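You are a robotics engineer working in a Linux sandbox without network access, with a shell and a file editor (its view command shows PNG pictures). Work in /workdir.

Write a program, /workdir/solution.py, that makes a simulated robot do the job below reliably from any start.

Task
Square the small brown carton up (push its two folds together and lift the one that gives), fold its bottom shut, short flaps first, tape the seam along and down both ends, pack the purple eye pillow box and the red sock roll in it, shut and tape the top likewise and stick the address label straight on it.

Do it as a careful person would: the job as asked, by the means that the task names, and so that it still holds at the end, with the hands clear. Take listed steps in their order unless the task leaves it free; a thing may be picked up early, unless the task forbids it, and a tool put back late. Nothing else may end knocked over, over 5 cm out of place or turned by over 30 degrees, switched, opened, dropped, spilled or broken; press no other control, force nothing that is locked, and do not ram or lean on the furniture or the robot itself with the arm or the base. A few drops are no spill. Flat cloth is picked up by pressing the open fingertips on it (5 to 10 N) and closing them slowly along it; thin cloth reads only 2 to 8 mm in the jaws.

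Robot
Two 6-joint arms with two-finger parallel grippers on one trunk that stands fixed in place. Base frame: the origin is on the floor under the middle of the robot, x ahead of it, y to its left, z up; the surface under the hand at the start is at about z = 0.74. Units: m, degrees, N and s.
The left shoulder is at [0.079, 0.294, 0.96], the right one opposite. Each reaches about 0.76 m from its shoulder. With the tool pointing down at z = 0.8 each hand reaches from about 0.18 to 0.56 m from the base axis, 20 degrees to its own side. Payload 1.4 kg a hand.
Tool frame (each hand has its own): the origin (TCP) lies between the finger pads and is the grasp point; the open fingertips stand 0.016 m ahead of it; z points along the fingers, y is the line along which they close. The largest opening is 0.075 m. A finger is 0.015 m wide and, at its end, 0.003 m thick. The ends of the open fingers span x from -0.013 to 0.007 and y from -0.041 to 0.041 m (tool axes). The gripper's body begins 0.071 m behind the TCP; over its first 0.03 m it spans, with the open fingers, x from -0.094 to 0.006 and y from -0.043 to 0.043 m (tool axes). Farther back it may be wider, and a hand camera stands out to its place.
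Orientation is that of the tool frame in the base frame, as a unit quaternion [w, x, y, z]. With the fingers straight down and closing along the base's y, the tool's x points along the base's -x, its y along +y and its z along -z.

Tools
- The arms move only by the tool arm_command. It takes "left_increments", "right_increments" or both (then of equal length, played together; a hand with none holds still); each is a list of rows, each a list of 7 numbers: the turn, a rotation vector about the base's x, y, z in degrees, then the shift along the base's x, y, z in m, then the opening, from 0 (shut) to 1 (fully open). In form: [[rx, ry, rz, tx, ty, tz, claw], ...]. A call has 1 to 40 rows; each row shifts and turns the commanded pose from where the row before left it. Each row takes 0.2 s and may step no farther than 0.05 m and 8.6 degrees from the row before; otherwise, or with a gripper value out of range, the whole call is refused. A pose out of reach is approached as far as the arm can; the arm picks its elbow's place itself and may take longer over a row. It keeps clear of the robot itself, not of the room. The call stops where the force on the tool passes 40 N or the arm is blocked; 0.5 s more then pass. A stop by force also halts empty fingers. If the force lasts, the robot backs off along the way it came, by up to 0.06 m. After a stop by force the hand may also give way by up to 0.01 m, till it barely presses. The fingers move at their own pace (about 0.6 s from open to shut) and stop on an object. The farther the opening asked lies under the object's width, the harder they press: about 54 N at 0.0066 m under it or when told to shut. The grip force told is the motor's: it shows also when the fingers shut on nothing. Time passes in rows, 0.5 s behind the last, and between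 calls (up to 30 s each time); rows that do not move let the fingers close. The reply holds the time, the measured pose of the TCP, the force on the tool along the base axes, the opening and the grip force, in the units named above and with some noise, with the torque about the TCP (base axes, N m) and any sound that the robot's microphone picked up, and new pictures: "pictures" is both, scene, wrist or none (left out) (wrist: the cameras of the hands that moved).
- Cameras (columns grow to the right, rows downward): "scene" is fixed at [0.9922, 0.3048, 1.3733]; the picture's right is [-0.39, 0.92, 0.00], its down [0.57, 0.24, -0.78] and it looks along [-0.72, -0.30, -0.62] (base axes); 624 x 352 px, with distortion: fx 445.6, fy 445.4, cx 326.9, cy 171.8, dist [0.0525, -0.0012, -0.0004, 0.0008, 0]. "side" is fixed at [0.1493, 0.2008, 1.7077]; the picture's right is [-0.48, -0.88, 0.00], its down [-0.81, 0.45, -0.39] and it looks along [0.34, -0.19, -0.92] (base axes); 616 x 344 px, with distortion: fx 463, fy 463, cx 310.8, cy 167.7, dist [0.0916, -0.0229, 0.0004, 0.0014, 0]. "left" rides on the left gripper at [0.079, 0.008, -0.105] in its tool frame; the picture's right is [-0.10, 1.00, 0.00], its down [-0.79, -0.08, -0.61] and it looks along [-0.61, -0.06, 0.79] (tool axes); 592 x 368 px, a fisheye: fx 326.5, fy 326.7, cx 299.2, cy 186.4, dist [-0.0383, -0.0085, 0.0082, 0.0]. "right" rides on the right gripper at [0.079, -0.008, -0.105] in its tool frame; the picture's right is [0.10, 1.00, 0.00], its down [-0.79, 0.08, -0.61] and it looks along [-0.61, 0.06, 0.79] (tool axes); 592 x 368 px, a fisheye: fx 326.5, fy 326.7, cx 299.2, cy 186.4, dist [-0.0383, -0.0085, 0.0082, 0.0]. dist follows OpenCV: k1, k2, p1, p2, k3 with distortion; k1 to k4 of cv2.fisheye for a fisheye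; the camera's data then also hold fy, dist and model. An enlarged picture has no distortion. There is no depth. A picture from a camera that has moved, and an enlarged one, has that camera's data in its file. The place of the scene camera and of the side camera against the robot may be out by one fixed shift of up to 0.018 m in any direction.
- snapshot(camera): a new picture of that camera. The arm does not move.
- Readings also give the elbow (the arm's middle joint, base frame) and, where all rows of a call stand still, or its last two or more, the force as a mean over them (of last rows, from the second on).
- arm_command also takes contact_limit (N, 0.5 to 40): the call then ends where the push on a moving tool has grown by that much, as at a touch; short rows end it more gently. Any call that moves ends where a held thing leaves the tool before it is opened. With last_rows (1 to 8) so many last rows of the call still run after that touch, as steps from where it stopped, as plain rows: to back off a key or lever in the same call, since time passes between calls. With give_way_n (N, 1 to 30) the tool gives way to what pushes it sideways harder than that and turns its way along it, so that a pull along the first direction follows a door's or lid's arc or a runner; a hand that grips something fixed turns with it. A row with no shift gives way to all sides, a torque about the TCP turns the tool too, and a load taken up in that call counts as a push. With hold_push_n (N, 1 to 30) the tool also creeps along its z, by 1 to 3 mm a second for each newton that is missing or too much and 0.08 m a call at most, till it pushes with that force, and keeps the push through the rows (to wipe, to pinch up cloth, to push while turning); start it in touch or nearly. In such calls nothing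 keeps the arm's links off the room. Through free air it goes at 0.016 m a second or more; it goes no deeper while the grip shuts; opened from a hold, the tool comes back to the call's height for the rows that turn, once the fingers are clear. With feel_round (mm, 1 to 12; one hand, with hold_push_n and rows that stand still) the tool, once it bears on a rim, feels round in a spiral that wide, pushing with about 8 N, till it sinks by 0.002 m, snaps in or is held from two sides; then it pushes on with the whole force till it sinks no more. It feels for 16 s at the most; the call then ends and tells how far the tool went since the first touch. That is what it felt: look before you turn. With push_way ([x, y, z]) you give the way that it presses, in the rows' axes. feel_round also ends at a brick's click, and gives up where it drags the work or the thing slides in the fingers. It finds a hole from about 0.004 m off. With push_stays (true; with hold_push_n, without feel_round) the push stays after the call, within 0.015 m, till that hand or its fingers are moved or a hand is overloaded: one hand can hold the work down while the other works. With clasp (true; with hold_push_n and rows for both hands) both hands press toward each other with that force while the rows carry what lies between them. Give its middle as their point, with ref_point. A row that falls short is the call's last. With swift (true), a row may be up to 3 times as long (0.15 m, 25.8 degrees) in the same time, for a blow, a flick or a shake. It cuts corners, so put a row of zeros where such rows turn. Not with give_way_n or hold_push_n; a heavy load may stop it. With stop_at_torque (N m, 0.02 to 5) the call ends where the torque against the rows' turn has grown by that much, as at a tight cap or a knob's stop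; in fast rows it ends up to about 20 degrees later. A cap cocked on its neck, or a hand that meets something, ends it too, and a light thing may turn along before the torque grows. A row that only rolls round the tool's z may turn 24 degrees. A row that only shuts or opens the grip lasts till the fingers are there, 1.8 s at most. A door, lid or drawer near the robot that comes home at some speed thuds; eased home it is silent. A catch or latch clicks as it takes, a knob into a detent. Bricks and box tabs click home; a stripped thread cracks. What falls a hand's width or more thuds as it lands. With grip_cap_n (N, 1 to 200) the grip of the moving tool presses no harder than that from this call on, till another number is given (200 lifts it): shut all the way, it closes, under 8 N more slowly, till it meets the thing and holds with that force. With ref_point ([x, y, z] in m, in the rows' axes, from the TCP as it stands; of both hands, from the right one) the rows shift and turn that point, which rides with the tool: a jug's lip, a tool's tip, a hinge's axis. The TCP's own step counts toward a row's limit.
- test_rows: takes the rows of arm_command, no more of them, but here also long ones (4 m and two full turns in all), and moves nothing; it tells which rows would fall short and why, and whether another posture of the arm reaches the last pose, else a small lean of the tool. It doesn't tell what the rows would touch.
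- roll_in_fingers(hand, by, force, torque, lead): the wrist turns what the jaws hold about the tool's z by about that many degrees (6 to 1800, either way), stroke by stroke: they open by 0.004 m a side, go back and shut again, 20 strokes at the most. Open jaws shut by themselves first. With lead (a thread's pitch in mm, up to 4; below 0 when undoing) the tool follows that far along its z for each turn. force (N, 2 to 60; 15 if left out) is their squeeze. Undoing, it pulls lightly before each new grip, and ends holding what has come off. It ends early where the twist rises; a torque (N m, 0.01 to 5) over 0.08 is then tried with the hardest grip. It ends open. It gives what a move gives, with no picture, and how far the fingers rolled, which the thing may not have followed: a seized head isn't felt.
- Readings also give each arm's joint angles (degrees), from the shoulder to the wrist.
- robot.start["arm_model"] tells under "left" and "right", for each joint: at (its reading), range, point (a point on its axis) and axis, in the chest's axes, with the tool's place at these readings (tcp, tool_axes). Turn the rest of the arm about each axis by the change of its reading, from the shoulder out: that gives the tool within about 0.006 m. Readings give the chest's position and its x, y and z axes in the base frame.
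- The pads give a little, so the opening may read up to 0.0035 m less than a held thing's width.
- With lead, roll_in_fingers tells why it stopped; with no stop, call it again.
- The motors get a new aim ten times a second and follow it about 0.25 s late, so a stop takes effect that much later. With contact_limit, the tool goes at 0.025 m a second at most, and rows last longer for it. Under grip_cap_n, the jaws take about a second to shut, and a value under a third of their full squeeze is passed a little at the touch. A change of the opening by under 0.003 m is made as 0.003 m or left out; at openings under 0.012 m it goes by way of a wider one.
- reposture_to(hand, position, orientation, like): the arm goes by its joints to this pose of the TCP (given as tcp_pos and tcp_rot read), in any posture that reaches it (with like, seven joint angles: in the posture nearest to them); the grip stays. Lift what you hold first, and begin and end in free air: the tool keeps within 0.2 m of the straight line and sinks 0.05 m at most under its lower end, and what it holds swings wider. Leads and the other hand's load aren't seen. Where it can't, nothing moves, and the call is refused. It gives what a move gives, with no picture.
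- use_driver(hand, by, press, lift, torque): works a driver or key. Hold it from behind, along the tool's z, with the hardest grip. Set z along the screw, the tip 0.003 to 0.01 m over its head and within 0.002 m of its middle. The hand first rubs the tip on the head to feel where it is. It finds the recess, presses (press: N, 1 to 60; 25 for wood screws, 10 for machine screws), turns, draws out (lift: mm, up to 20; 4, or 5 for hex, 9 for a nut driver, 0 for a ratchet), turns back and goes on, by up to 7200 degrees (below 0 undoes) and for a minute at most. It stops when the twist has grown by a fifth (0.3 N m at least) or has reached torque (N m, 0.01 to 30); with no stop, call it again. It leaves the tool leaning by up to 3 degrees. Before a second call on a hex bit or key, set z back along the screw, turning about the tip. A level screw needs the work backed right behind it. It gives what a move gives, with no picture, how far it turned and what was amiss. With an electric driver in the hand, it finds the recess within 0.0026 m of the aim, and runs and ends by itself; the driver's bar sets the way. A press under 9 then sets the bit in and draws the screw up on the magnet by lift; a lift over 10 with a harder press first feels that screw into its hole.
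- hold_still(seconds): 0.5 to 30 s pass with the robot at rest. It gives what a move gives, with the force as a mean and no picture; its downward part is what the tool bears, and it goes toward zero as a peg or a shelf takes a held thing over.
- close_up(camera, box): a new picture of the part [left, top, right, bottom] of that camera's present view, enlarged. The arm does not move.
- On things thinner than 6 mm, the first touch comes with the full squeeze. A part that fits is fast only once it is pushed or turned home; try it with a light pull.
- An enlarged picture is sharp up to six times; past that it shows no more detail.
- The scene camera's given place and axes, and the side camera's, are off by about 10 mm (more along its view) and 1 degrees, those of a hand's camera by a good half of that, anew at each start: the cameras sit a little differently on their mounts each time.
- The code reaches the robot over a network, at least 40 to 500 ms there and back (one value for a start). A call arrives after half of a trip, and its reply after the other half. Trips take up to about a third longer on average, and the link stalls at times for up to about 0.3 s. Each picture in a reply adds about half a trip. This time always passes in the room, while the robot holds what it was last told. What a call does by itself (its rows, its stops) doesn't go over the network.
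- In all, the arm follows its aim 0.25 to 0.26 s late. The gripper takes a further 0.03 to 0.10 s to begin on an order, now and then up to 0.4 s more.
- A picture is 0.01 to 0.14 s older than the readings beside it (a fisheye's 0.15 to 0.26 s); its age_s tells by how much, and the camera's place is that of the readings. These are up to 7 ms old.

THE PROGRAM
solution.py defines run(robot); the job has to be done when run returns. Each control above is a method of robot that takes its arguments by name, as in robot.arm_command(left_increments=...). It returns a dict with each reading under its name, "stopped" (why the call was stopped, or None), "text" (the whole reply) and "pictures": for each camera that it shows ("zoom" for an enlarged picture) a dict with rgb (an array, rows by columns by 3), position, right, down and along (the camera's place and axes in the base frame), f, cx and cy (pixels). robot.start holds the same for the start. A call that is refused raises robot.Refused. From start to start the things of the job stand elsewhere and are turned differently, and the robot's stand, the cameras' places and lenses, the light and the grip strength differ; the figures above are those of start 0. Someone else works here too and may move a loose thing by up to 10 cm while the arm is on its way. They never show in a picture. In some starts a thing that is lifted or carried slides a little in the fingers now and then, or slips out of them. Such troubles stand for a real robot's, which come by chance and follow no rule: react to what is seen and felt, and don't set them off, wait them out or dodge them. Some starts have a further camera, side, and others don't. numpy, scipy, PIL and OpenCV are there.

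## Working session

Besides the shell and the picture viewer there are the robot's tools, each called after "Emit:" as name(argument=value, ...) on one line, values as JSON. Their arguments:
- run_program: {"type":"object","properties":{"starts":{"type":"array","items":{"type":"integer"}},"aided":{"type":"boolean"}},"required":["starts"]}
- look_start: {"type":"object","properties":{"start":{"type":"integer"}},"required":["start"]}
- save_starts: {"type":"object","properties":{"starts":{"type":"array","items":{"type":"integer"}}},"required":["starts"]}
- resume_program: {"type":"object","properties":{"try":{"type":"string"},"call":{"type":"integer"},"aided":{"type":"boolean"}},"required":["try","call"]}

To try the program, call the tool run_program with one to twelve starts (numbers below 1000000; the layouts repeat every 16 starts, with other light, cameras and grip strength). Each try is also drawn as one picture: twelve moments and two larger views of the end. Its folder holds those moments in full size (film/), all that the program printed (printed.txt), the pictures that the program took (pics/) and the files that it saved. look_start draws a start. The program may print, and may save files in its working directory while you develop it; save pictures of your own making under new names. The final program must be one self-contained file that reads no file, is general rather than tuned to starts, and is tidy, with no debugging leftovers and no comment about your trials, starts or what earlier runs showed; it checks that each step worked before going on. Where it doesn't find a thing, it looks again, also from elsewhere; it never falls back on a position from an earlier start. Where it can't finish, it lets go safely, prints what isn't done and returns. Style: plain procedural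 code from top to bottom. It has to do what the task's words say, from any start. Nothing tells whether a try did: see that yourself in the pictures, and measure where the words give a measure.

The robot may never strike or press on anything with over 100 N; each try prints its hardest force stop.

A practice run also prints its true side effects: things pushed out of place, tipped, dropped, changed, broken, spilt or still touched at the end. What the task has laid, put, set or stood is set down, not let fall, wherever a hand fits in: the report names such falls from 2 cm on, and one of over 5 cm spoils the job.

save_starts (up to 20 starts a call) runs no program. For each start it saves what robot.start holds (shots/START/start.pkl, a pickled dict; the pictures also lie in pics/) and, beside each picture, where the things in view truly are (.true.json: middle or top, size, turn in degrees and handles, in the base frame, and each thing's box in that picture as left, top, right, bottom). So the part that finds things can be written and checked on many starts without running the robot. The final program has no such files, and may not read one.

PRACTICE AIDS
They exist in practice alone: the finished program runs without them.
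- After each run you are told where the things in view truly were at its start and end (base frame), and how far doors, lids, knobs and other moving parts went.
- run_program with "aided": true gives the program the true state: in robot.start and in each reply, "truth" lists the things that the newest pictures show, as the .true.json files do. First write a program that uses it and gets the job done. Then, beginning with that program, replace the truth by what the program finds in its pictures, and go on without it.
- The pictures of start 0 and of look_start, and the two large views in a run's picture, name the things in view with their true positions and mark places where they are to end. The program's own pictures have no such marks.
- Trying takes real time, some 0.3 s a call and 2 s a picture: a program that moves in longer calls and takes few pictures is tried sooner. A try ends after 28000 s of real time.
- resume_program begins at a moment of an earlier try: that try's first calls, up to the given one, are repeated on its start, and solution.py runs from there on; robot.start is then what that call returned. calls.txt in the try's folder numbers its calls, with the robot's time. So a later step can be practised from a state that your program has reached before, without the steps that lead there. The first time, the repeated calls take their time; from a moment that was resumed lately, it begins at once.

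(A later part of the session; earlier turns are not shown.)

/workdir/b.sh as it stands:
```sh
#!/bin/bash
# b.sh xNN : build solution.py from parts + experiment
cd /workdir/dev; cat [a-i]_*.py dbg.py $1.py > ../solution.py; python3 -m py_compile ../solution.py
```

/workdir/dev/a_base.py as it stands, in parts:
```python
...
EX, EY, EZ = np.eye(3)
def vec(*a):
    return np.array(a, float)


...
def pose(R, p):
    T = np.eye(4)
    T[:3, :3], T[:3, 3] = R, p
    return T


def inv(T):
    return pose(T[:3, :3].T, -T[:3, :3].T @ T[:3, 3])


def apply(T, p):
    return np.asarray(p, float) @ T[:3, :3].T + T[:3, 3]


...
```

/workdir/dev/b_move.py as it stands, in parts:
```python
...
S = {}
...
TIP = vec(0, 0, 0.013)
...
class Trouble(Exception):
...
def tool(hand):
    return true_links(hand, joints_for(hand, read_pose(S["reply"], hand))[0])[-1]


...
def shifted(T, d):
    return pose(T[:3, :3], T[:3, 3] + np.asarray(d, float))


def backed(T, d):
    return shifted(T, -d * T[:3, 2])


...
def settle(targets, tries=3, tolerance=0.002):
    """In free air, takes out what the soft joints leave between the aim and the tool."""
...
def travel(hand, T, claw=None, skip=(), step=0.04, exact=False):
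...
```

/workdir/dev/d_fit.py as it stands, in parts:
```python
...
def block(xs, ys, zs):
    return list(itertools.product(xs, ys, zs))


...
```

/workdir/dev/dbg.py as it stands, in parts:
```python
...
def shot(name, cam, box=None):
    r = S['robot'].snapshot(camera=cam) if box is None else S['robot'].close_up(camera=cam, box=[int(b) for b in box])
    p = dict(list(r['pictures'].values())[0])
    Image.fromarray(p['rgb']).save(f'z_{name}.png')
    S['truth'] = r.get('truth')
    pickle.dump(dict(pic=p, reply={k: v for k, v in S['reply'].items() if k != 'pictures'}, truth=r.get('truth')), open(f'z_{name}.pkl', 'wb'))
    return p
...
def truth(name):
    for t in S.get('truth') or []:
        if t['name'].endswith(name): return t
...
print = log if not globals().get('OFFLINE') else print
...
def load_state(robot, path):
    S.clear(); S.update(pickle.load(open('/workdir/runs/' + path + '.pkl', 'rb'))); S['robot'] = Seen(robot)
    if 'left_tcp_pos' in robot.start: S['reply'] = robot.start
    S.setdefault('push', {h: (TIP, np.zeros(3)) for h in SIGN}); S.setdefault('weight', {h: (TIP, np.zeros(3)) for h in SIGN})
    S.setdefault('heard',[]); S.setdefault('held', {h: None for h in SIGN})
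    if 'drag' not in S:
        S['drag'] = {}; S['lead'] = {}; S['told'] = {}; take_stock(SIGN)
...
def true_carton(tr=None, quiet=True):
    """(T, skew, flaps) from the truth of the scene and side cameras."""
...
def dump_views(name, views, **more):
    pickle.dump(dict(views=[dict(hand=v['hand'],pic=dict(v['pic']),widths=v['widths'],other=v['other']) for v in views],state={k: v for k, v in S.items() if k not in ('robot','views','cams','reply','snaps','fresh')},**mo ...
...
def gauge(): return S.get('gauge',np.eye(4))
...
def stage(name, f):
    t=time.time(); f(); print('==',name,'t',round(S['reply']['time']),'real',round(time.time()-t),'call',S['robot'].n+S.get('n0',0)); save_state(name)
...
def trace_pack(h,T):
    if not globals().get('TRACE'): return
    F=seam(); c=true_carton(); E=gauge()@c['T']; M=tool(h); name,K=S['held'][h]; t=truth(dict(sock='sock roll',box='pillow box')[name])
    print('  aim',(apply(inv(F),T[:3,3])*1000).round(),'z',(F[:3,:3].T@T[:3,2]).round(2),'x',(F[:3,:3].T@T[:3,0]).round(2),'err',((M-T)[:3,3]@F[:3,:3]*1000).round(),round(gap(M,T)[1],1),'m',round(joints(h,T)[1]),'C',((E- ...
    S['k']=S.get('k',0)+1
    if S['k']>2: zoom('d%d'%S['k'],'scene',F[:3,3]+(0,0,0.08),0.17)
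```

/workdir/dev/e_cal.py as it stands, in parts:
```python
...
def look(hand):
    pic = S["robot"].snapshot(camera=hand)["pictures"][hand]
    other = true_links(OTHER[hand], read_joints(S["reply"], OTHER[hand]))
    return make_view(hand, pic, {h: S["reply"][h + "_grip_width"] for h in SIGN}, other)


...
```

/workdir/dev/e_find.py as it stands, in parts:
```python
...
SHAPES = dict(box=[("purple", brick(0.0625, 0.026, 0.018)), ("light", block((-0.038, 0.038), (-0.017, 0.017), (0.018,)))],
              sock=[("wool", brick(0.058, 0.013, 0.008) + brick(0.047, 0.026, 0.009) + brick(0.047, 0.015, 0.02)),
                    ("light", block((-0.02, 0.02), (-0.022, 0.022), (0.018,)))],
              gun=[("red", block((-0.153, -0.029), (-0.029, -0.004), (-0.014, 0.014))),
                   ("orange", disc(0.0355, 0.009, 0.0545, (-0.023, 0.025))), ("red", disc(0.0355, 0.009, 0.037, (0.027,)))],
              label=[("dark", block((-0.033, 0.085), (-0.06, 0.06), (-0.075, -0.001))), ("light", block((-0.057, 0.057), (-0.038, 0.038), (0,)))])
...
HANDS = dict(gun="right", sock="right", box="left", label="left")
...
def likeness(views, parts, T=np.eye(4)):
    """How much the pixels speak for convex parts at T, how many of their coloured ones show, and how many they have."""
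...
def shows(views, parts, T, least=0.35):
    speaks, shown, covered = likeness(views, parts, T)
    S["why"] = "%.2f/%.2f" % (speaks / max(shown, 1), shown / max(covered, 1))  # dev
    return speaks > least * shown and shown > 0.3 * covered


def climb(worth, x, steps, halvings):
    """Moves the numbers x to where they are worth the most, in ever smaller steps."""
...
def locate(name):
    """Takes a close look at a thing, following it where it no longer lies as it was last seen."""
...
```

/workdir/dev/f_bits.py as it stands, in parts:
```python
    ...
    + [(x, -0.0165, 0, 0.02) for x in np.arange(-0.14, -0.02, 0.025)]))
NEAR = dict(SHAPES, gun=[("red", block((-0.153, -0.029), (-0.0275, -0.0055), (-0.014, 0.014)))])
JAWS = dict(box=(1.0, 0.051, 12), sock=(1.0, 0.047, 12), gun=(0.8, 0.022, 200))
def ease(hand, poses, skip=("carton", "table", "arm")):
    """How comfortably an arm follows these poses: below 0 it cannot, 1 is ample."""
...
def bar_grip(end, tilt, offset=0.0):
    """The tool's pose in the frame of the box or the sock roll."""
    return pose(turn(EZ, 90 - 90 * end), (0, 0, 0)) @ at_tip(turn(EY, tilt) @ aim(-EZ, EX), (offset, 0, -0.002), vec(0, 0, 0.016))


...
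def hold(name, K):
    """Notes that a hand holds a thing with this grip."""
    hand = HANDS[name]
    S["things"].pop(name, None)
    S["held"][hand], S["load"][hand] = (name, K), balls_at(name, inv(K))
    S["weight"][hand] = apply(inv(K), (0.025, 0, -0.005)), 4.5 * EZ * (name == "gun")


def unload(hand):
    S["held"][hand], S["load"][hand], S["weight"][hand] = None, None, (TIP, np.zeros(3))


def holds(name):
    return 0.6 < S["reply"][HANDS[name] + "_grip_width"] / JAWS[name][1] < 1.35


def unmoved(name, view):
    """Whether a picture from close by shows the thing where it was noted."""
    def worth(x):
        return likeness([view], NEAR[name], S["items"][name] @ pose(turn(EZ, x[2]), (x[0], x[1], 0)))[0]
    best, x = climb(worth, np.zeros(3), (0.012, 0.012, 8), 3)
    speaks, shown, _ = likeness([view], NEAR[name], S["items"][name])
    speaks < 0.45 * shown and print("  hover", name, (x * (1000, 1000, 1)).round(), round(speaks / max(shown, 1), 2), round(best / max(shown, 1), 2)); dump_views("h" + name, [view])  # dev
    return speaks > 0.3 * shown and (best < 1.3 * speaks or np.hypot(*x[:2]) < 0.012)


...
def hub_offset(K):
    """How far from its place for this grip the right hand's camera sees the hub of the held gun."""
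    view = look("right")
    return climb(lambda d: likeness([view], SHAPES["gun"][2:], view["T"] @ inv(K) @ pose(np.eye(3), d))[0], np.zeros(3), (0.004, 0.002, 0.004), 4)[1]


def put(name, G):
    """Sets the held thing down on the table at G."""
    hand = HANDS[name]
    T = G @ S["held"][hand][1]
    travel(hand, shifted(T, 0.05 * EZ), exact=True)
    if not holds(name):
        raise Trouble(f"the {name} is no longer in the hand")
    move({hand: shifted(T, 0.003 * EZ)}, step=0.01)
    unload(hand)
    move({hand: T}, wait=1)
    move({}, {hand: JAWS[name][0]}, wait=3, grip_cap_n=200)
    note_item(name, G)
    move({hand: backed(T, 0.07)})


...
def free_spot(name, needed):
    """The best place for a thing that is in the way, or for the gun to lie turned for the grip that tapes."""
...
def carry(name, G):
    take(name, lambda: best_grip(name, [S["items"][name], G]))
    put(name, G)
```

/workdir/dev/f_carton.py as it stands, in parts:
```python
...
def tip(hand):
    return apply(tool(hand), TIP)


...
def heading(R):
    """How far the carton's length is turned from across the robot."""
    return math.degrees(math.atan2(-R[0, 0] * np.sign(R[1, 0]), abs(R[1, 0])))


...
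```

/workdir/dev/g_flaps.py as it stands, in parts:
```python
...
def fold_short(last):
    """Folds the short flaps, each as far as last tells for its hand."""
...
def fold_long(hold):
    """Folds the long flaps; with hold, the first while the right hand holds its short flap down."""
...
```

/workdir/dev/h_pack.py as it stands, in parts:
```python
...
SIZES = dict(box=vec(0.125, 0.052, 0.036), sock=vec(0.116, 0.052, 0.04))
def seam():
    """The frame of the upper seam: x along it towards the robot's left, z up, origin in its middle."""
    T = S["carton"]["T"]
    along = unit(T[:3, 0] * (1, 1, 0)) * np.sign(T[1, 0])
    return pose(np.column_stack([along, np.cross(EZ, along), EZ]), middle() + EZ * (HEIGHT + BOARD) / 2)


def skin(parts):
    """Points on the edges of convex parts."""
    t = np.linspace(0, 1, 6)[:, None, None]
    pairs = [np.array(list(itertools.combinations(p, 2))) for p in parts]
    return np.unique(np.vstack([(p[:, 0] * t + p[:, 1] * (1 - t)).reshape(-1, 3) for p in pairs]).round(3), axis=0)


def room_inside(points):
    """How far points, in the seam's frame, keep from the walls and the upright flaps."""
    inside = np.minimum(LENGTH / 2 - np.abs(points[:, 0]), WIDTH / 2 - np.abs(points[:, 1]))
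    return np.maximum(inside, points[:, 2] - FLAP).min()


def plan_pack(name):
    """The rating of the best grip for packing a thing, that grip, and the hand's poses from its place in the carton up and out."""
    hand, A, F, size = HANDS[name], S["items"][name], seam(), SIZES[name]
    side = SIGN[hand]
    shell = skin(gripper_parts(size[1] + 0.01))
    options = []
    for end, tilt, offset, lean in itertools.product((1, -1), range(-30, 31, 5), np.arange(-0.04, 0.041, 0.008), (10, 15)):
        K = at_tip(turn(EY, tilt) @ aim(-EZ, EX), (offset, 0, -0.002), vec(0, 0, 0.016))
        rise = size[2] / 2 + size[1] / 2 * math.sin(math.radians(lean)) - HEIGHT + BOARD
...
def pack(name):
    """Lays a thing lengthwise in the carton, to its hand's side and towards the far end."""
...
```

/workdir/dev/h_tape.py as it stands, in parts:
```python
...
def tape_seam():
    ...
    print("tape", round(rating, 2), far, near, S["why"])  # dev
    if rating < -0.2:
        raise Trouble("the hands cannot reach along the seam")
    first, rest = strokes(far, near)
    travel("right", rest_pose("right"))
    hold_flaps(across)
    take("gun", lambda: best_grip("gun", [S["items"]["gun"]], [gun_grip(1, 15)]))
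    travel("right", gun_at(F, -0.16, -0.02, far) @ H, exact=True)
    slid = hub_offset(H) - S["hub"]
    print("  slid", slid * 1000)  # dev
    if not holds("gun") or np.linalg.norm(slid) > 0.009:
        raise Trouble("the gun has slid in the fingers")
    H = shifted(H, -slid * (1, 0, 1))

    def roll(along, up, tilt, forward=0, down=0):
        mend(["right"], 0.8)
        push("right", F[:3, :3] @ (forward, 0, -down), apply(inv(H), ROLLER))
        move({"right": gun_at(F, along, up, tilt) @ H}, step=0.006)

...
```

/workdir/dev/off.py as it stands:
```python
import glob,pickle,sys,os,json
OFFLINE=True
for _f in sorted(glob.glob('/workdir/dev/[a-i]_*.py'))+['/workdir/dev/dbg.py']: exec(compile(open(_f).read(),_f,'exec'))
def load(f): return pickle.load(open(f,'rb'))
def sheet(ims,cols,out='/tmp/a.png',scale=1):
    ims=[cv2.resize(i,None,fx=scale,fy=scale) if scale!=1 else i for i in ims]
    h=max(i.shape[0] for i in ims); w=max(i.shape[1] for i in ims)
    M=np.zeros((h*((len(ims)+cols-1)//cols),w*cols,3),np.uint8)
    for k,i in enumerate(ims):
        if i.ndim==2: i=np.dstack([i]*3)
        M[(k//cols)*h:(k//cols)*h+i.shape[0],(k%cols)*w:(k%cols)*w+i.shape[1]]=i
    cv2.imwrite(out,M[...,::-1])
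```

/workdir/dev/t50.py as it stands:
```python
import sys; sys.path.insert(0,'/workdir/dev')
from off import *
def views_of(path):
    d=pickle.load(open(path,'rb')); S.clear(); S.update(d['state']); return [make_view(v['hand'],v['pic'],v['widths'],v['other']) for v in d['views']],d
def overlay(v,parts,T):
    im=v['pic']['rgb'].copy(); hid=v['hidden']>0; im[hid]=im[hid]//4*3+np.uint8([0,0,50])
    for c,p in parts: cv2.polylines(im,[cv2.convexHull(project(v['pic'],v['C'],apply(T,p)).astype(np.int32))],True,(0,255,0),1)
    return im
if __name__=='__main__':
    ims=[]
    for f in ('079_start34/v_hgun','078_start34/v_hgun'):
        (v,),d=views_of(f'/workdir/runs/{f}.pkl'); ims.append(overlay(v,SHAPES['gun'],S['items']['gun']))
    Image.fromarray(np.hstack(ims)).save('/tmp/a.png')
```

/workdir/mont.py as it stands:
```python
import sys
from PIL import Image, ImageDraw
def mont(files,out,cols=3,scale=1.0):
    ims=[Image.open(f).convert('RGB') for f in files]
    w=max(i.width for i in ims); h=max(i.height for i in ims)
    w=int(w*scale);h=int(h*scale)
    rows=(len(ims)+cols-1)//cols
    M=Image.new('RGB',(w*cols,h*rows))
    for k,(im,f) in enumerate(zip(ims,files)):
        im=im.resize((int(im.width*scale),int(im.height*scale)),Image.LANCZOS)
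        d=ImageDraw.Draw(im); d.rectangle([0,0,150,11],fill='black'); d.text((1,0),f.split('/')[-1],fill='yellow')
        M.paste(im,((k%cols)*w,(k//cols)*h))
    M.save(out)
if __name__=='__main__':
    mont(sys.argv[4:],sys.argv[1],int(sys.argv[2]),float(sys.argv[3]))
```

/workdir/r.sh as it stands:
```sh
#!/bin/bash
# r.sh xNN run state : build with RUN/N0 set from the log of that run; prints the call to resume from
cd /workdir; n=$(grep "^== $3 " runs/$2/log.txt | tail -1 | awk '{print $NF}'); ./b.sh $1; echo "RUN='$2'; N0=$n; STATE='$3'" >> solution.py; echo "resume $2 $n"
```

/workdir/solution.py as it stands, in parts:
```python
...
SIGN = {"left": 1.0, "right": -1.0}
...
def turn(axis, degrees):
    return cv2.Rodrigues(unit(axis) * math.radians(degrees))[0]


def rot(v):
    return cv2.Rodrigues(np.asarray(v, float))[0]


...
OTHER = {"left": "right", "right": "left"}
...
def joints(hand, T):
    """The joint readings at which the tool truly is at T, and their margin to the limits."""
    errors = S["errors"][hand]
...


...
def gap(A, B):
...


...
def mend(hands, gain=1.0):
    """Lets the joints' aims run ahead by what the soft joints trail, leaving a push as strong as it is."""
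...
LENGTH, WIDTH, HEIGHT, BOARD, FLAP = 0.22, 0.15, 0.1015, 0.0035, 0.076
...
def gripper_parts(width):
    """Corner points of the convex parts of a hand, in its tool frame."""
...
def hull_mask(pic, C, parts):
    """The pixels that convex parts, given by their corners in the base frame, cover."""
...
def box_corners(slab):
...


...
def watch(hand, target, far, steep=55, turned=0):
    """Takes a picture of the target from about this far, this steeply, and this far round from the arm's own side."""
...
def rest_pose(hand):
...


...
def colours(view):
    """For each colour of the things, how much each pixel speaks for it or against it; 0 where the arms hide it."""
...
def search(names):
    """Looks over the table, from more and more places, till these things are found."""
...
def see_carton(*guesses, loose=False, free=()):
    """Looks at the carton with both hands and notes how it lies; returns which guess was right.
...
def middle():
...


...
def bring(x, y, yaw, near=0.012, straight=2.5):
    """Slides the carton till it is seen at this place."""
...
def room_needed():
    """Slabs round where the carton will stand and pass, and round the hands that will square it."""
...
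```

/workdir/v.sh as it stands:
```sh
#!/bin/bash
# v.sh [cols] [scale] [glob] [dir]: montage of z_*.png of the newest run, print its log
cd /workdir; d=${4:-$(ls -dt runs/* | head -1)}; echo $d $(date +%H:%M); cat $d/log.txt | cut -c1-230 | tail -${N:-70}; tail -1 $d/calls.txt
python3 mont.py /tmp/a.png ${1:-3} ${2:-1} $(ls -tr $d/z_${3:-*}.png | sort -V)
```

View /tmp/a.png

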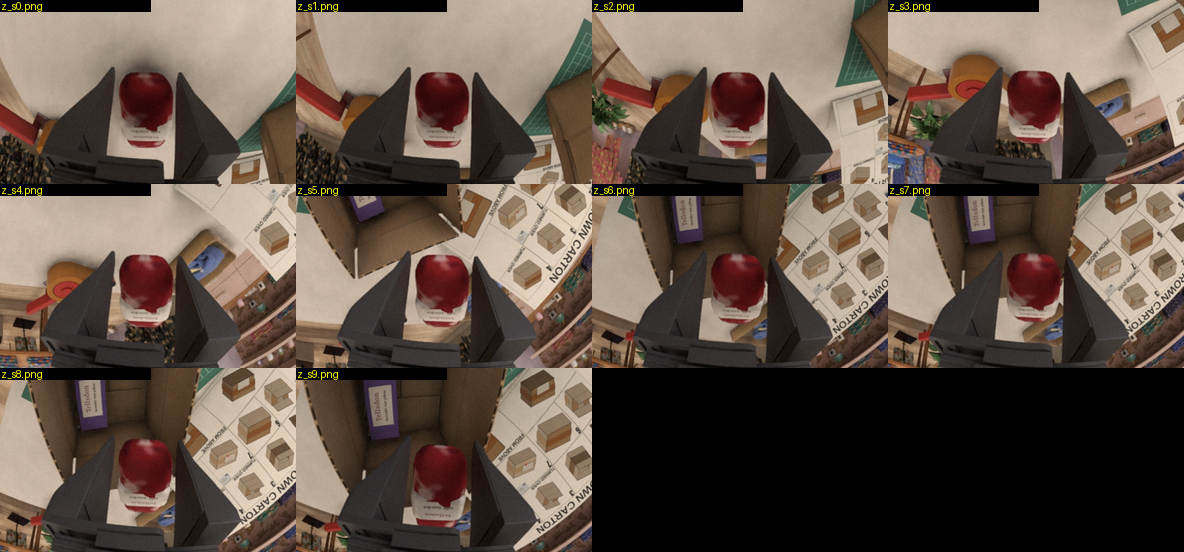

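```bash
cd /workdir/dev; cat > x51.py <<'E'
RUN=None
@guarded
def run(robot):
    global move
    load_state(robot,RUN+'/'+STATE); S['n0']=N0
    plain=move; n=[0]
    def note():
        p=shot('s%d'%n[0],'right'); n[0]+=1; t=truth('sock roll'); M=tool('right')
        print(S['reply']['time'],M[:3,3].round(3),M[:3,2].round(2),t and (apply(inv(M)@gauge(),t['centre'])*1000).round(),t and (t['centre'],t['yaw'],t['tilt']),S['reply']['right_grip_width'],S['reply']['right_finger_force'])
    def traced(paths,*a,**k):
        if k.get('grip_cap_n')==12:
            for c in (0.9,0.8,0.7,0.0): plain({},{'right':c},wait=2,grip_cap_n=12); note()
            raise Trouble('enough')
        plain(paths,*a,**k)
        if tool('right')[2,3]<0.85: note()
    move=traced
    pack('sock')
E
cd ..; ./r.sh x51 083_start34 box
```

```text
resume 083_start34 408
```

Emit:
resume_program(try="083_start34", call=408, aided=true)

```text
start 34: the program ran to its end; ended at 726 s after 26 calls; force stops 0; side effects: mail socks is still touched; picture: runs/086_start34/film.png
truly, at the start (base frame, m): small brown carton middle [0.379, 0.129, 0.742], turned -89.0 degrees; purple eye pillow box middle [0.356, 0.342, 0.758], turned 92.0 degrees; small brown carton inside top [0.334, 0.128, 0.818], turned -89.0 degrees; red sock roll middle [0.371, -0.178, 0.76], turned -87.0 degrees; address label middle [0.499, 0.44, 0.815], turned -105.0 degrees; small brown carton back bottom flap middle [0.292, -0.022, 0.751], turned to 0.0 degrees (shut 90.0, open 0.0); small brown carton back wall middle [0.381, -0.021, 0.751], turned to 178.0 degrees (shut 90.0, open 0.0); small brown carton left bottom flap middle [0.294, 0.163, 0.748], turned to 0.0 degrees (shut 90.0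, open 0.0); small brown carton front bottom flap middle [0.29, 0.128, 0.742], turned to 0.0 degrees (shut 90.0, open 0.0); small brown carton right wall middle [0.381, -0.056, 0.744], turned to 2.0 degrees (shut 90.0, open 0.0); small brown carton left wall middle [0.379, 0.164, 0.748], turned to 2.0 degrees (shut 90.0, open 0.0); label feeder middle [0.525, 0.433, 0.777], turned -105.0 degrees; small brown carton left top flap middle [0.464, 0.165, 0.748], turned to 0.0 degrees (shut 90.0, open 0.0); small brown carton back top flap middle [0.47, -0.02, 0.751], turned to 0.0 degrees (shut 90.0, open 0.0); small brown carton front top flap middle [0.468, 0.13, 0.742], turned to 0.0 degrees (shut 90.0, open 0.0)
truly, at the end (base frame, m): small brown carton middle [0.483, 0.052, 0.792], turned -49.0 degrees; purple eye pillow box middle [0.42, -0.045, 0.765], turned 40.0 degrees; small brown carton inside top [0.425, 0.001, 0.748], turned -49.0 degrees; red sock roll middle [0.432, -0.319, 0.76], turned -84.0 degrees; address label middle [0.499, 0.44, 0.815], turned -105.0 degrees; red tape gun middle [0.519, -0.481, 0.769], turned 50.0 degrees; small brown carton back wall middle [0.366, -0.048, 0.792], turned to 89.7 degrees (shut 90.0, open 0.0); small brown carton right wall middle [0.498, -0.083, 0.792], turned to 90.3 degrees (shut 90.0, open 0.0); small brown carton right top flap middle [0.498, -0.083, 0.877], turned to 0.1 degrees (shut 90.0, open 0.0); small brown carton right bottom flap middle [0.473, -0.054, 0.746], turned to 89.9 degrees (shut 90.0, open 0.0); small brown carton back top flap middle [0.367, -0.048, 0.881], turned to 1.1 degrees (shut 90.0, open 0.0); small brown carton back bottom flap middle [0.395, -0.023, 0.742], turned to 90.2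 degrees (shut 90.0, open 0.0); small brown carton left top flap middle [0.352, 0.086, 0.877], turned to 1.0 degrees (shut 90.0, open 0.0); label feeder middle [0.525, 0.433, 0.777], turned -105.0 degrees; small brown carton left wall middle [0.351, 0.086, 0.792], turned to 90.3 degrees (shut 90.0, open 0.0); small brown carton front bottom flap middle [0.454, 0.027, 0.742], turned to 90.2 degrees (shut 90.0, open 0.0)
truly, parts that move: small brown carton back bottom flap turns from 90 (shut) to 0 (open) degrees: 0 at the start, 0 to 90.2 on the way, 90.2 at the end; small brown carton back wall turns from 90 (shut) to 0 (open) degrees: 178 at the start, 89.7 to 178 on the way, 89.7 at the end; small brown carton left bottom flap turns from 90 (shut) to 0 (open) degrees: 0 at the start, 0 to 89.9 on the way, 89.9 at the end; small brown carton front bottom flap turns from 90 (shut) to 0 (open) degrees: 0 at the start, 0 to 90.2 on the way, 90.2 at the end; small brown carton right wall turns from 90 (shut) to 0 (open) degrees: 2 at the start, 2 to 90.3 on the way, 90.3 at the end; small brown carton left wall turns from 90 (shut) to 0 (open) degrees: 2 at the start, 2 to 90.3 on the way, 90.3 at the end; small brown carton left top flap turns from 90 (shut) to 0 (open) degrees: 0 at the start, 0 to 1 on the way, 1 at the end; small brown carton back top flap turns from 90 (shut) to 0 (open) degrees: 0 at the start, 0 to 1.1 on the way, 1.1 at the end
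```

```bash
cd /workdir; ./v.sh 4 0.5 | cut -c1-220
```

```text
runs/086_start34 09:23
15 see t 704 mid [0.427 0.009 0.792] hd 40.5 sk 90.0 sh 0.75 [0 0 0 0] | off [-1  1  0] 1.2 sk 90 [1 1 1 0]
sock [ 0.383 -0.322] 2 0.58/1.00 off [ 1 -3  0] -0.9 tilt 0
712.4 [ 0.359 -0.322  0.844] [ 0.17  0.   -0.98] [-9.  2. 86.] ([0.375, -0.325, 0.76], -88.0, 0) 0.0751 0.1
714.8 [ 0.368 -0.32   0.78 ] [ 0.16  0.02 -0.99] [-66.  11.  30.] ([0.43, -0.312, 0.762], -89.0, 4) 0.0751 0.1
716.0 [ 0.375 -0.323  0.767] [ 0.18 -0.   -0.98] [-61.  14.  18.] ([0.431, -0.314, 0.76], -88.0, 0) 0.0751 0.1
717.2 [ 0.37  -0.323  0.77 ] [ 0.17  0.   -0.99] [-65.  13.  22.] ([0.431, -0.314, 0.76], -88.0, 0) 0.0751 0.0
718.4 [ 0.372 -0.322  0.774] [ 0.18  0.   -0.98] [-63.  12.  25.] ([0.431, -0.314, 0.76], -88.0, 0) 0.0751 0.0
720.2 [ 0.371 -0.322  0.774] [ 0.17  0.   -0.98] [-64.  10.  25.] ([0.431, -0.315, 0.76], -87.0, 0) 0.069 0.0
722.0 [ 0.372 -0.322  0.775] [ 0.17  0.01 -0.98] [-64.   8.  27.] ([0.432, -0.317, 0.76], -85.0, 0) 0.0605 0.0
724.3 [ 0.372 -0.322  0.775] [ 0.18  0.01 -0.98] [-64.   6.  27.] ([0.432, -0.319, 0.76], -84.0, 0) 0.052 2.3
726.1 [ 0.372 -0.322  0.775] [ 0.18  0.01 -0.98] [-64.   6.  27.] ([0.432, -0.319, 0.76], -84.0, 0) 0.0513 12.2
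TROUBLE enough [('pack', 1983), ('take', 1237), ('traced', 2479)]
434 726.2 s snapshot
```

View /tmp/a.png

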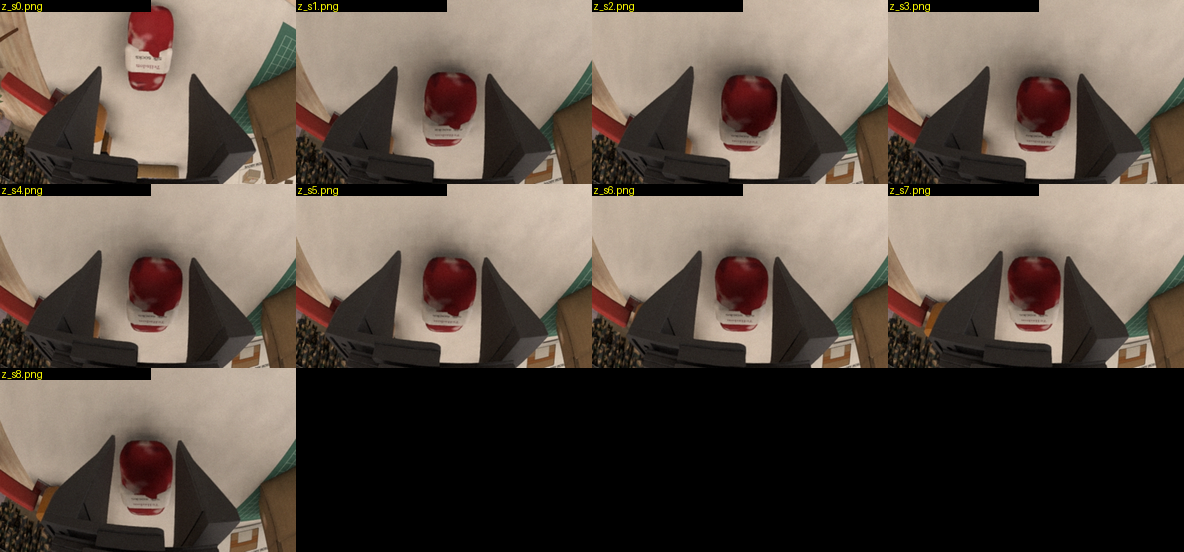

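```bash
cd /workdir/dev; python3 - <<'E'
s=open('f_bits.py').read()
old=s[s.index('def unmoved('):s.index('def put(name')]
new='''def shift_seen(name, view, G):
    """How far from G, along its own axes, a picture from close by shows a thing; None where it does not show."""
    parts = NEAR[name][int((inv(G) @ view["T"])[0, 0] > 0)]
    x = climb(lambda x: likeness([view], parts, G @ pose(np.eye(3), (*x, 0)))[0], np.zeros(2), (0.012, 0.008), 5)[1]
    seen = shows([view], parts, G @ pose(np.eye(3), (*x, 0)), 0.3)
    tell_shift(name, view, G, x)  # dev
    return vec(*x, 0) if seen else None


def unmoved(name):
    shift = shift_seen(name, look(HANDS[name]), S["items"][name])
    return shift is not None and np.linalg.norm(shift) < 0.015


def check_grip(name):
    """Notes how the held thing now lies between the jaws, and returns how far it has slid there."""
    hand = HANDS[name]
    view, K = look(hand), S["held"][hand][1]
    shift = shift_seen(name, view, view["T"] @ inv(K))
    if shift is None or not holds(name):
        raise Trouble(f"the {name} has slipped in the fingers")
    slid = (shift - S.setdefault("first shift", shift)) * EX
    hold(name, shifted(K, -slid))
    return abs(slid[0])


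def take(name, choose):
    """Picks a thing up from the table with the grip that choose() gives after its rating; returns that choice."""
    hand, (claw, _, force) = HANDS[name], JAWS[name]
    for _ in range(4):
        G = locate(name)
        choice = choose()
        rating, K = choice[:2]
        if rating < -0.3:
            raise Trouble(f"the {name} cannot be gripped where it lies")
        travel(hand, backed(G @ K, 0.07), claw, exact=True)
        if not unmoved(name):
            continue
        move({hand: backed(G @ K, 0.02)}, step=0.012)
        if unmoved(name):
            move({hand: G @ K}, step=0.012)
            settle({hand: G @ K})
            move({}, {hand: 0.0}, wait=6, grip_cap_n=force)
            print(f"took {name} {rating:.2f}", S["reply"][hand + "_grip_width"])  # dev
            view = look(hand)
            S["first shift"] = shift_seen(name, view, view["T"] @ inv(K))
            if holds(name) and S["first shift"] is not None and np.linalg.norm(S["first shift"]) < 0.015:
                hold(name, K)
                move({hand: shifted(G @ K, 0.06 * EZ)}, step=0.012)
                return choice
            move({}, {hand: claw}, wait=3, grip_cap_n=200)
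        move({hand: backed(G @ K, 0.07)})
    raise Trouble(f"the {name} does not stay in the hand")


'''
s=s.replace(old,new)
s=s.replace('''NEAR = dict(SHAPES, gun=[("red", block((-0.153, -0.029), (-0.0275, -0.0055), (-0.014, 0.014)))])''','''NEAR = dict(box=[SHAPES["box"]] * 2, sock=[SHAPES["sock"]] * 2,
            gun=[[("red", block((-0.153, -0.029), (-0.0275, -0.0055), (-0.014, 0.014)))] + SHAPES["gun"][1:], SHAPES["gun"][1:]])''')
open('f_bits.py','w').write(s)
E
cat > t58.py <<'E'
from t50 import *
import glob
ims=[]
for f in sorted(glob.glob('/workdir/runs/0[78]*/v_hgun.pkl')):
    (v,),d=views_of(f); G=S['items']['gun']; print(f,(inv(G)@v['T'])[0,0].round(2)); 
    if len(ims)<6: ims.append(overlay(v,SHAPES['gun'],G))
sheet(ims,3,scale=0.8)
E
python3 t58.py
```

```text
/workdir/runs/074_start32/v_hgun.pkl -0.94
/workdir/runs/074_start33/v_hgun.pkl -0.82
/workdir/runs/074_start34/v_hgun.pkl -0.81
/workdir/runs/074_start35/v_hgun.pkl -0.94
/workdir/runs/078_start33/v_hgun.pkl -0.82
/workdir/runs/078_start34/v_hgun.pkl -0.82
/workdir/runs/078_start35/v_hgun.pkl -0.94
/workdir/runs/078_start37/v_hgun.pkl -0.83
/workdir/runs/079_start34/v_hgun.pkl 0.97
/workdir/runs/080_start34/v_hgun.pkl 0.97
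/workdir/runs/081_start34/v_hgun.pkl 0.97
/workdir/runs/082_start34/v_hgun.pkl 0.97
/workdir/runs/083_start34/v_hgun.pkl 0.97
```

View /tmp/a.png

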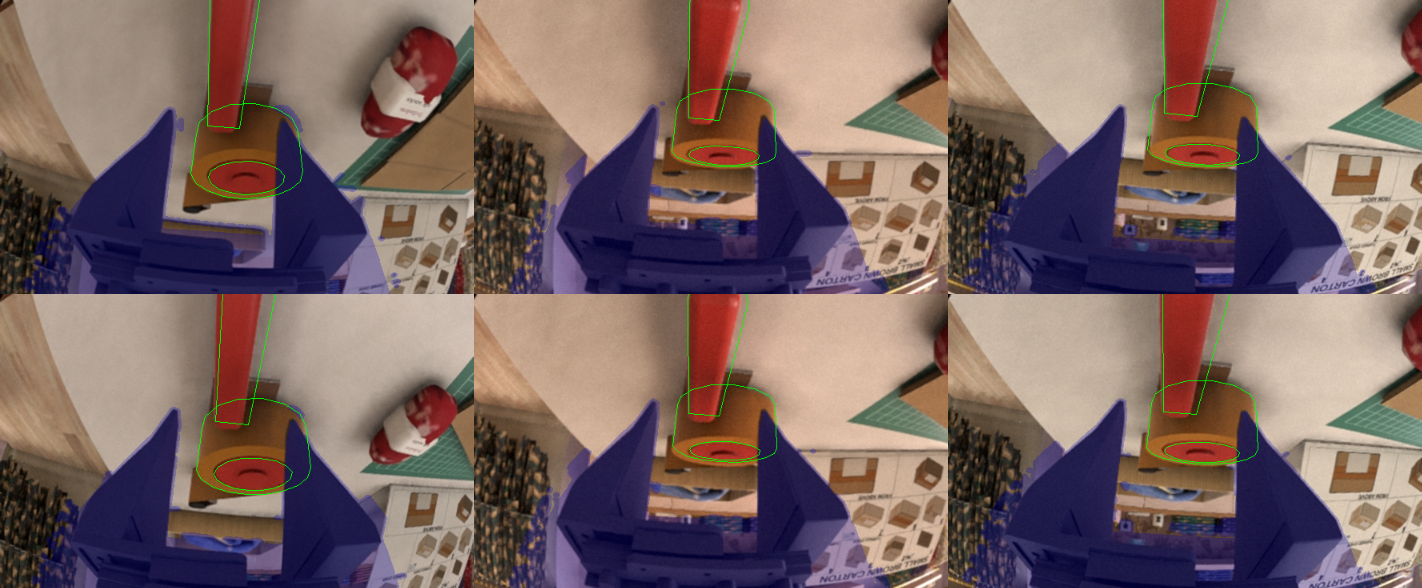

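```bash
cd /workdir/dev; python3 - <<'E'
s=open('f_bits.py').read()
old=s[s.index('def shift_seen('):s.index('def put(name')]
new='''def shift_seen(name, view, G):
    """How far from G, along its own axes, a picture from close by shows a thing; far off where it does not show."""
    parts = SHAPES[name] if name != "gun" else SHAPES["gun"][1:] + HANDLE * int((inv(G) @ view["T"])[0, 0] < 0)
    x = climb(lambda x: likeness([view], parts, G @ pose(np.eye(3), (*x, 0)))[0], np.zeros(2), (0.012, 0.008), 5)[1]
    seen = shows([view], parts, G @ pose(np.eye(3), (*x, 0)), 0.2)
    tell_shift(name, view, G, x)  # dev
    return vec(*x, 0) if seen else np.ones(3)


def unmoved(name):
    return np.linalg.norm(shift_seen(name, look(HANDS[name]), S["items"][name])) < 0.014


def shift_held(name, K):
    """How far from its place for this grip the hand's camera sees the box or the sock roll, or the hub of the gun."""
    view = look(HANDS[name])
    G = view["T"] @ inv(K)
    if name != "gun":
        return shift_seen(name, view, G) * EX
    if K[0, 0] < 0:
        return np.zeros(3)
    return climb(lambda d: likeness([view], SHAPES["gun"][2:], G @ pose(np.eye(3), d))[0], np.zeros(3), (0.004, 0.002, 0.004), 4)[1] * (1, 0, 1)


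def check_grip(name, most):
    """Sees whether the held thing has slid between the jaws, and notes and returns the grip as it is now."""
    K = S["held"][HANDS[name]][1]
    slid = shift_held(name, K) - S["first shift"]
    print("  slid", name, (slid * 1000).round(1), S["reply"][HANDS[name] + "_grip_width"])  # dev
    if holds(name) and np.linalg.norm(slid) < 0.06:
        hold(name, shifted(K, -slid))
    if not holds(name) or np.linalg.norm(slid) > most:
        raise Trouble(f"the {name} has slipped in the fingers")
    return shifted(K, -slid)


def take(name, choose):
    """Picks a thing up from the table with the grip that choose() gives after its rating; returns that choice."""
    hand, (claw, _, force) = HANDS[name], JAWS[name]
    for _ in range(5):
        G = locate(name)
        choice = choose()
        rating, K = choice[:2]
        if rating < -0.3:
            raise Trouble(f"the {name} cannot be gripped where it lies")
        travel(hand, backed(G @ K, 0.07), claw, exact=True)
        if not unmoved(name):
            continue
        move({hand: G @ K}, step=0.012)
        if unmoved(name):
            settle({hand: G @ K})
            move({}, {hand: 0.0}, wait=6, grip_cap_n=force)
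            S["first shift"] = shift_held(name, K)
            print(f"took {name} {rating:.2f}", S["reply"][hand + "_grip_width"], (S["first shift"] * 1000).round(1))  # dev
            if holds(name) and np.linalg.norm(S["first shift"]) < 0.014:
                hold(name, K)
                move({hand: shifted(G @ K, 0.06 * EZ)}, step=0.012)
                return choice
            move({}, {hand: claw}, wait=3, grip_cap_n=200)
        move({hand: backed(G @ K, 0.07)})
    raise Trouble(f"the {name} does not stay in the hand")


'''
s=s.replace(old,new)
a=s.index('NEAR = dict('); b=s.index('JAWS = ')
s=s[:a]+'HANDLE = [("red", block((-0.153, -0.029), (-0.0275, -0.0075), (-0.014, 0.014)))]\n'+s[b:]
open('f_bits.py','w').write(s)

s=open('h_tape.py').read()
old=s[s.index('    slid = hub_offset(H)'):s.index('    def roll(along')]
s=s.replace(old,'    H = check_grip("gun", 0.009)\n\n')
open('h_tape.py','w').write(s)

s=open('h_pack.py').read()
old=s[s.index('def plan_pack('):]
new='''def way_out(name, K, B):
    """How easily a thing, held with grip K, comes up and out from B in the seam's frame; and the hand's poses on that way."""
    hand, F, size = HANDS[name], seam(), SIZES[name]
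    points = np.vstack([apply(K, skin(gripper_parts(size[1] + 0.01))), skin([box_corners((np.eye(4), size / 2))])])
    rating, way = 1, [B]
    for _ in range(8):
        steps = []
        for d in itertools.product((0, -1, 1), repeat=4):
            T = pose(rot(np.radians((3 * d[0], 3 * d[1], 0))) @ way[-1][:3, :3], way[-1][:3, 3] + (0.007 * d[2], 0.005 * d[3], 0.024))
            fit = min(room_inside(apply(T, points)) / 0.012, (joints(hand, F @ T @ K)[1] - 4) / 10, 1.3)
            steps.append((fit - 0.02 * np.abs(d).sum(), T))
        fit, T = max(steps, key=lambda s: s[0])
        rating, way = min(rating, fit), way + [T]
    return rating, [F @ T @ K for T in way]


def plan_pack(name, held=None):
    """The rating of the best grip for packing a thing, or of the one it is held with; that grip; and the way out."""
    hand, A, F, size = HANDS[name], S["items"][name], seam(), SIZES[name]
    shell, options = skin(gripper_parts(size[1] + 0.01)), []
    grips = [bar_grip(end, tilt, offset) for end in (1, -1) for tilt in range(-30, 31, 5) for offset in np.arange(-0.04, 0.041, 0.008)]
    for K in grips if held is None else [held]:
        taking = min(joints(hand, shifted(A @ K, z * EZ))[1] for z in (0, 0.05)) if held is None else 90
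        for yaw, lean in itertools.product((0, 180), (10, 15)) if taking > 4 else ():
            rise = size[2] / 2 + size[1] / 2 * math.sin(math.radians(lean)) - HEIGHT + BOARD
            B = pose(turn(EX, SIGN[hand] * lean) @ turn(EZ, yaw), (-0.034, SIGN[hand] * 0.032, rise))
            rating = min(room_inside(apply(B @ K, shell)) / 0.012, (min(taking, joints(hand, F @ B @ K)[1]) - 4) / 10)
            options.append((rating - abs(apply(K, (0, 0, 0.016))[0]) * 4 - lean / 100, K, B))
    best = (-1, None, None)
    for rating, K, B in sorted(options, key=lambda o: -o[0])[:6]:
        if held is not None or ease(hand, [A @ K, shifted(A @ K, 0.05 * EZ)], ("table", "arm", name)) > 0:
            fit, way = way_out(name, K, B)
            best = max(best, (min(rating, fit), K, way), key=lambda b: b[0])
    return best


def lies_inside(name):
    """Whether a look from above shows the thing's colour within the carton's rim."""
    travel("right", rest_pose("right"))
    view = watch("left", middle(), 0.33, 75)
    rim = hull_mask(view["pic"], view["C"], [apply(seam(), block((-0.1, 0.1), (-0.07, 0.07), (0,)))])
    count = np.count_nonzero(rim & (colours(view)[SHAPES[name][0][0]] > 0.5))
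    print("  inside", name, count); dump_views("p" + name, [view]); S["views"] = [view]  # dev
    return count > 300


def pack(name):
    """Lays a thing lengthwise in the carton, to its hand's side and towards the far end."""
    hand = HANDS[name]
    if name in S["things"]:
        see_carton()
        bring(*S["places"]["packing"], near=0.03, straight=6)
        travel(OTHER[hand], rest_pose(OTHER[hand]))
        if plan_pack(name)[0] < 0.05:
            carry(name, free_spot(name, room_needed() + S["things"][name]))
        _, K, way = take(name, lambda: plan_pack(name))
        travel(hand, way[-1], exact=True)
        now = check_grip(name, 0.03)
        if gap(K, now)[0] > 0.004:
            rating, _, way = plan_pack(name, now)
            if rating < -0.3:
                raise Trouble(f"the {name} has slid too far in the fingers")
            travel(hand, way[-1], exact=True)
        for T in way[-2::-1]:
            mend([hand], 0.7)
            move({hand: T}, step=0.01)
            trace_pack(hand, T)  # dev
        unload(hand)
        move({}, {hand: (S["reply"][hand + "_grip_width"] + 0.008) / 0.075}, wait=3, grip_cap_n=200)
        move({hand: way[1:]}, step=0.012)
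    if not lies_inside(name):
        search([name])
        raise Trouble(f"the {name} is not in the carton")
'''
s=s.replace(old,new); open('h_pack.py','w').write(s)
s=open('dbg.py').read()
s+='''def tell_shift(name,view,G,x):
    S['nh']=S.get('nh',0)+1; dump_views('h%02d%s'%(S['nh'],name),[view],G=G,item=name)
    t=[t for t in (S.get('snaps') or [[]])[-1] if t['name'].endswith(dict(gun='tape gun',sock='sock roll',box='pillow box')[name])]
    print('   shift',S['nh'],name,(x*1000).round(),S['why'],t and (apply(inv(G)@gauge(),t[0]['centre'])*1000).round())
'''
open('dbg.py','w').write(s)
E
cd ..; ./r.sh x50 083_start34 box; echo "TRIES=2" >> solution.py
```

```text
resume 083_start34 408
```

Emit:
resume_program(try="083_start34", call=408, aided=true)

```text
start 34: the program ran to its end; ended at 935 s after 169 calls; force stops 0; side effects: none; picture: runs/087_start34/film.png
truly, at the start (base frame, m): small brown carton middle [0.379, 0.129, 0.742], turned -89.0 degrees; purple eye pillow box middle [0.356, 0.342, 0.758], turned 92.0 degrees; small brown carton inside top [0.334, 0.128, 0.818], turned -89.0 degrees; red sock roll middle [0.371, -0.178, 0.76], turned -87.0 degrees; address label middle [0.499, 0.44, 0.815], turned -105.0 degrees; small brown carton back bottom flap middle [0.292, -0.022, 0.751], turned to 0.0 degrees (shut 90.0, open 0.0); small brown carton back wall middle [0.381, -0.021, 0.751], turned to 178.0 degrees (shut 90.0, open 0.0); small brown carton left bottom flap middle [0.294, 0.163, 0.748], turned to 0.0 degrees (shut 90.0, open 0.0); small brown carton front bottom flap middle [0.29, 0.128, 0.742], turned to 0.0 degrees (shut 90.0, open 0.0); small brown carton right wall middle [0.381, -0.056, 0.744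], turned to 2.0 degrees (shut 90.0, open 0.0); small brown carton left wall middle [0.379, 0.164, 0.748], turned to 2.0 degrees (shut 90.0, open 0.0); label feeder middle [0.525, 0.433, 0.777], turned -105.0 degrees; small brown carton left top flap middle [0.464, 0.165, 0.748], turned to 0.0 degrees (shut 90.0, open 0.0); small brown carton back top flap middle [0.47, -0.02, 0.751], turned to 0.0 degrees (shut 90.0, open 0.0); small brown carton front top flap middle [0.468, 0.13, 0.742], turned to 0.0 degrees (shut 90.0, open 0.0)
truly, at the end (base frame, m): small brown carton middle [0.61, 0.119, 0.792], turned -68.0 degrees; purple eye pillow box middle [0.513, 0.048, 0.765], turned 22.0 degrees; red sock roll middle [0.577, 0.069, 0.767], turned -155.0 degrees; address label middle [0.499, 0.44, 0.815], turned -105.0 degrees; small brown carton back top flap middle [0.469, 0.062, 0.881], turned to 1.4 degrees (shut 90.0, open 0.0); small brown carton left top flap middle [0.511, 0.158, 0.841], turned to 87.0 degrees (shut 90.0, open 0.0); small brown carton front top flap middle [0.582, 0.108, 0.866], turned to 52.9 degrees (shut 90.0, open 0.0); small brown carton back wall middle [0.468, 0.061, 0.792], turned to 89.7 degrees (shut 90.0, open 0.0); small brown carton right top flap middle [0.567, 0.022, 0.841], turned to 87.4 degrees (shut 90.0, open 0.0); small brown carton left wall middle [0.496, 0.194, 0.792], turned to 90.3 degrees (shut 90.0, open 0.0); small brown carton back bottom flap middle [0.503, 0.076, 0.742], turned to 90.0 degrees (shut 90.0, open 0.0); small brown carton right wall middle [0.582, -0.013, 0.792], turned to 90.3 degrees (shut 90.0, open 0.0); small brown carton left bottom flap middle [0.511, 0.158, 0.745], turned to 89.7 degrees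 (shut 90.0, open 0.0); small brown carton front bottom flap middle [0.575, 0.105, 0.742], turned to 90.0 degrees (shut 90.0, open 0.0); small brown carton right bottom flap middle [0.567, 0.022, 0.745], turned to 89.7 degrees (shut 90.0, open 0.0); carton leaflet middle [0.734, 0.103, 0.873], turned -78.0 degrees
truly, parts that move: small brown carton back bottom flap turns from 90 (shut) to 0 (open) degrees: 0 at the start, 0 to 90.2 on the way, 90 at the end; small brown carton back wall turns from 90 (shut) to 0 (open) degrees: 178 at the start, 89.7 to 178 on the way, 89.7 at the end; small brown carton left bottom flap turns from 90 (shut) to 0 (open) degrees: 0 at the start, 0 to 89.9 on the way, 89.7 at the end; small brown carton front bottom flap turns from 90 (shut) to 0 (open) degrees: 0 at the start, 0 to 90.2 on the way, 90 at the end; small brown carton right wall turns from 90 (shut) to 0 (open) degrees: 2 at the start, 2 to 90.3 on the way, 90.3 at the end; small brown carton left wall turns from 90 (shut) to 0 (open) degrees: 2 at the start, 2 to 90.3 on the way, 90.3 at the end; small brown carton left top flap turns from 90 (shut) to 0 (open) degrees: 0 at the start, 0 to 149 on the way, 87 at the end; small brown carton back top flap turns from 90 (shut) to 0 (open) degrees: 0 at the start, -1.4 to 13 on the way, 1.4 at the end
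```

```bash
cd /workdir; ./v.sh 1 0.7 | cut -c1-220 | grep -v ^heard
```

```text
runs/087_start34 09:30
15 see t 704 mid [0.426 0.009 0.792] hd 40.3 sk 90.0 sh 0.77 [0 0 0 0] | off [-1  1  0] 1.4 sk 90 [1 1 1 0]
sock [ 0.383 -0.322] 2 0.58/1.00 off [ 1 -3  0] -1.3 tilt 0
   shift 1 sock [1. 2.] 0.61/1.00 [-1.  2.  0.]
   shift 2 sock [51. 16.] 0.60/0.94 [54. 14.  0.]
sock [ 0.437 -0.31 ] -3 0.56/1.00 off [ 0 -3  0] -4.8 tilt 0
sock [ 0.438 -0.306] 2 0.51/1.00 off [1 1 0] 0.1 tilt 0
   shift 3 sock [-3. -0.] 0.60/1.00 [-1. -1.  0.]
   shift 4 sock [-1.  0.] 0.64/1.00 [-1. -1.  0.]
   shift 5 sock [2. 0.] 0.65/0.97 [1. 0. 0.]
took sock 0.25 0.0517 [1.5 0.  0. ]
   shift 6 sock [2. 1.] 0.68/0.97 [ 5. -1. -0.]
  slid sock [0. 0. 0.] 0.0517
  inside sock 2509
== sock t 764 real 79 call 454
16 see t 771 mid [0.427 0.01  0.792] hd 41.3 sk 90.0 sh 0.82 [3 3 0 0] | off [0 2 0] 0.3 sk 90 [1 1 1 0]
  rated 1.16
17 see t 816 mid [0.427 0.007 0.792] hd 42.4 sk 90.0 sh 0.74 [ 3 81  0 75] | off [0 0 0] 0.5 sk 90 [ 1 87  1 75]
  rated 0.68
  rated hold 0.89
18 see t 881 mid [0.496 0.046 0.792] hd 45.9 sk 90.0 sh 0.69 [51 90  0 90] | off [ 0 -2  0] 0.1 sk 90 [52 87  0 87]
19 see t 888 mid [0.499 0.046 0.792] hd 46.1 sk 90.0 sh 0.61 [54 90  3 90] | off [ 2 -2  0] 0.1 sk 90 [52 87  0 87]
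RETRY shut2 the long flaps do not stay over the short ones ['shut_end']
20 see t 902 mid [0.496 0.045 0.792] hd 45.2 sk 90.0 sh 0.57 [51 84  3 84] | off [-1 -3  0] 0.8 sk 90 [52 87  0 87]
  rated 1.02
21 see t 929 mid [0.541 0.096 0.792] hd 22.1 sk 90.0 sh 0.69 [51 90  3 90] | off [ 0 -2  0] 1.2 sk 90 [53 87  1 87]
22 see t 935 mid [0.541 0.099 0.792] hd 22.8 sk 90.0 sh 0.61 [54 90  3 90] | off [0 1 0] 0.5 sk 90 [53 87  1 87]
TROUBLE the long flaps do not stay over the short ones [('stage', 2478), ('shut_end', 1831)]
577 934.7 s snapshot
```

```bash
cd /workdir/dev; cat > x52.py <<'E'
RUN=None
@guarded
def run(robot):
    global move
    load_state(robot,RUN+'/'+STATE); S['n0']=N0
    if STATE=='sock':
        def short():
            see_carton(); fold_short(dict(left=154,right=128))
        stage('short2',short)
    plain=move; F=seam(); T0=S['carton']['T']; n=[0]
    def traced(paths,*a,**k):
        plain(paths,*a,**k)
        if min(tip(h)[2] for h in SIGN)>0.93: return
        c=true_carton(); E=gauge()@c['T']; A=F[:3,:3]; Fn=E@inv(T0)@F
        print(round(S['reply']['time']),'C',((E-T0)[:3,3]@A*1000).round()[:2],round(heading(E)-heading(T0),1),c['flaps'][4:].round(),*[f"{h[0]} {(apply(inv(Fn),tip(h))*1000).round()} e{((tip(h)-apply(S['goal'][h],TIP))@A*1000).round()} F{(np.array(S['reply'][h+'_wrist_force'])@A).round()}" for h in SIGN])
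    move=traced
    stage('long2',lambda: fold_long(True))
E
cd ..; ./r.sh x52 087_start34 sock
```

```text
resume 087_start34 454
```

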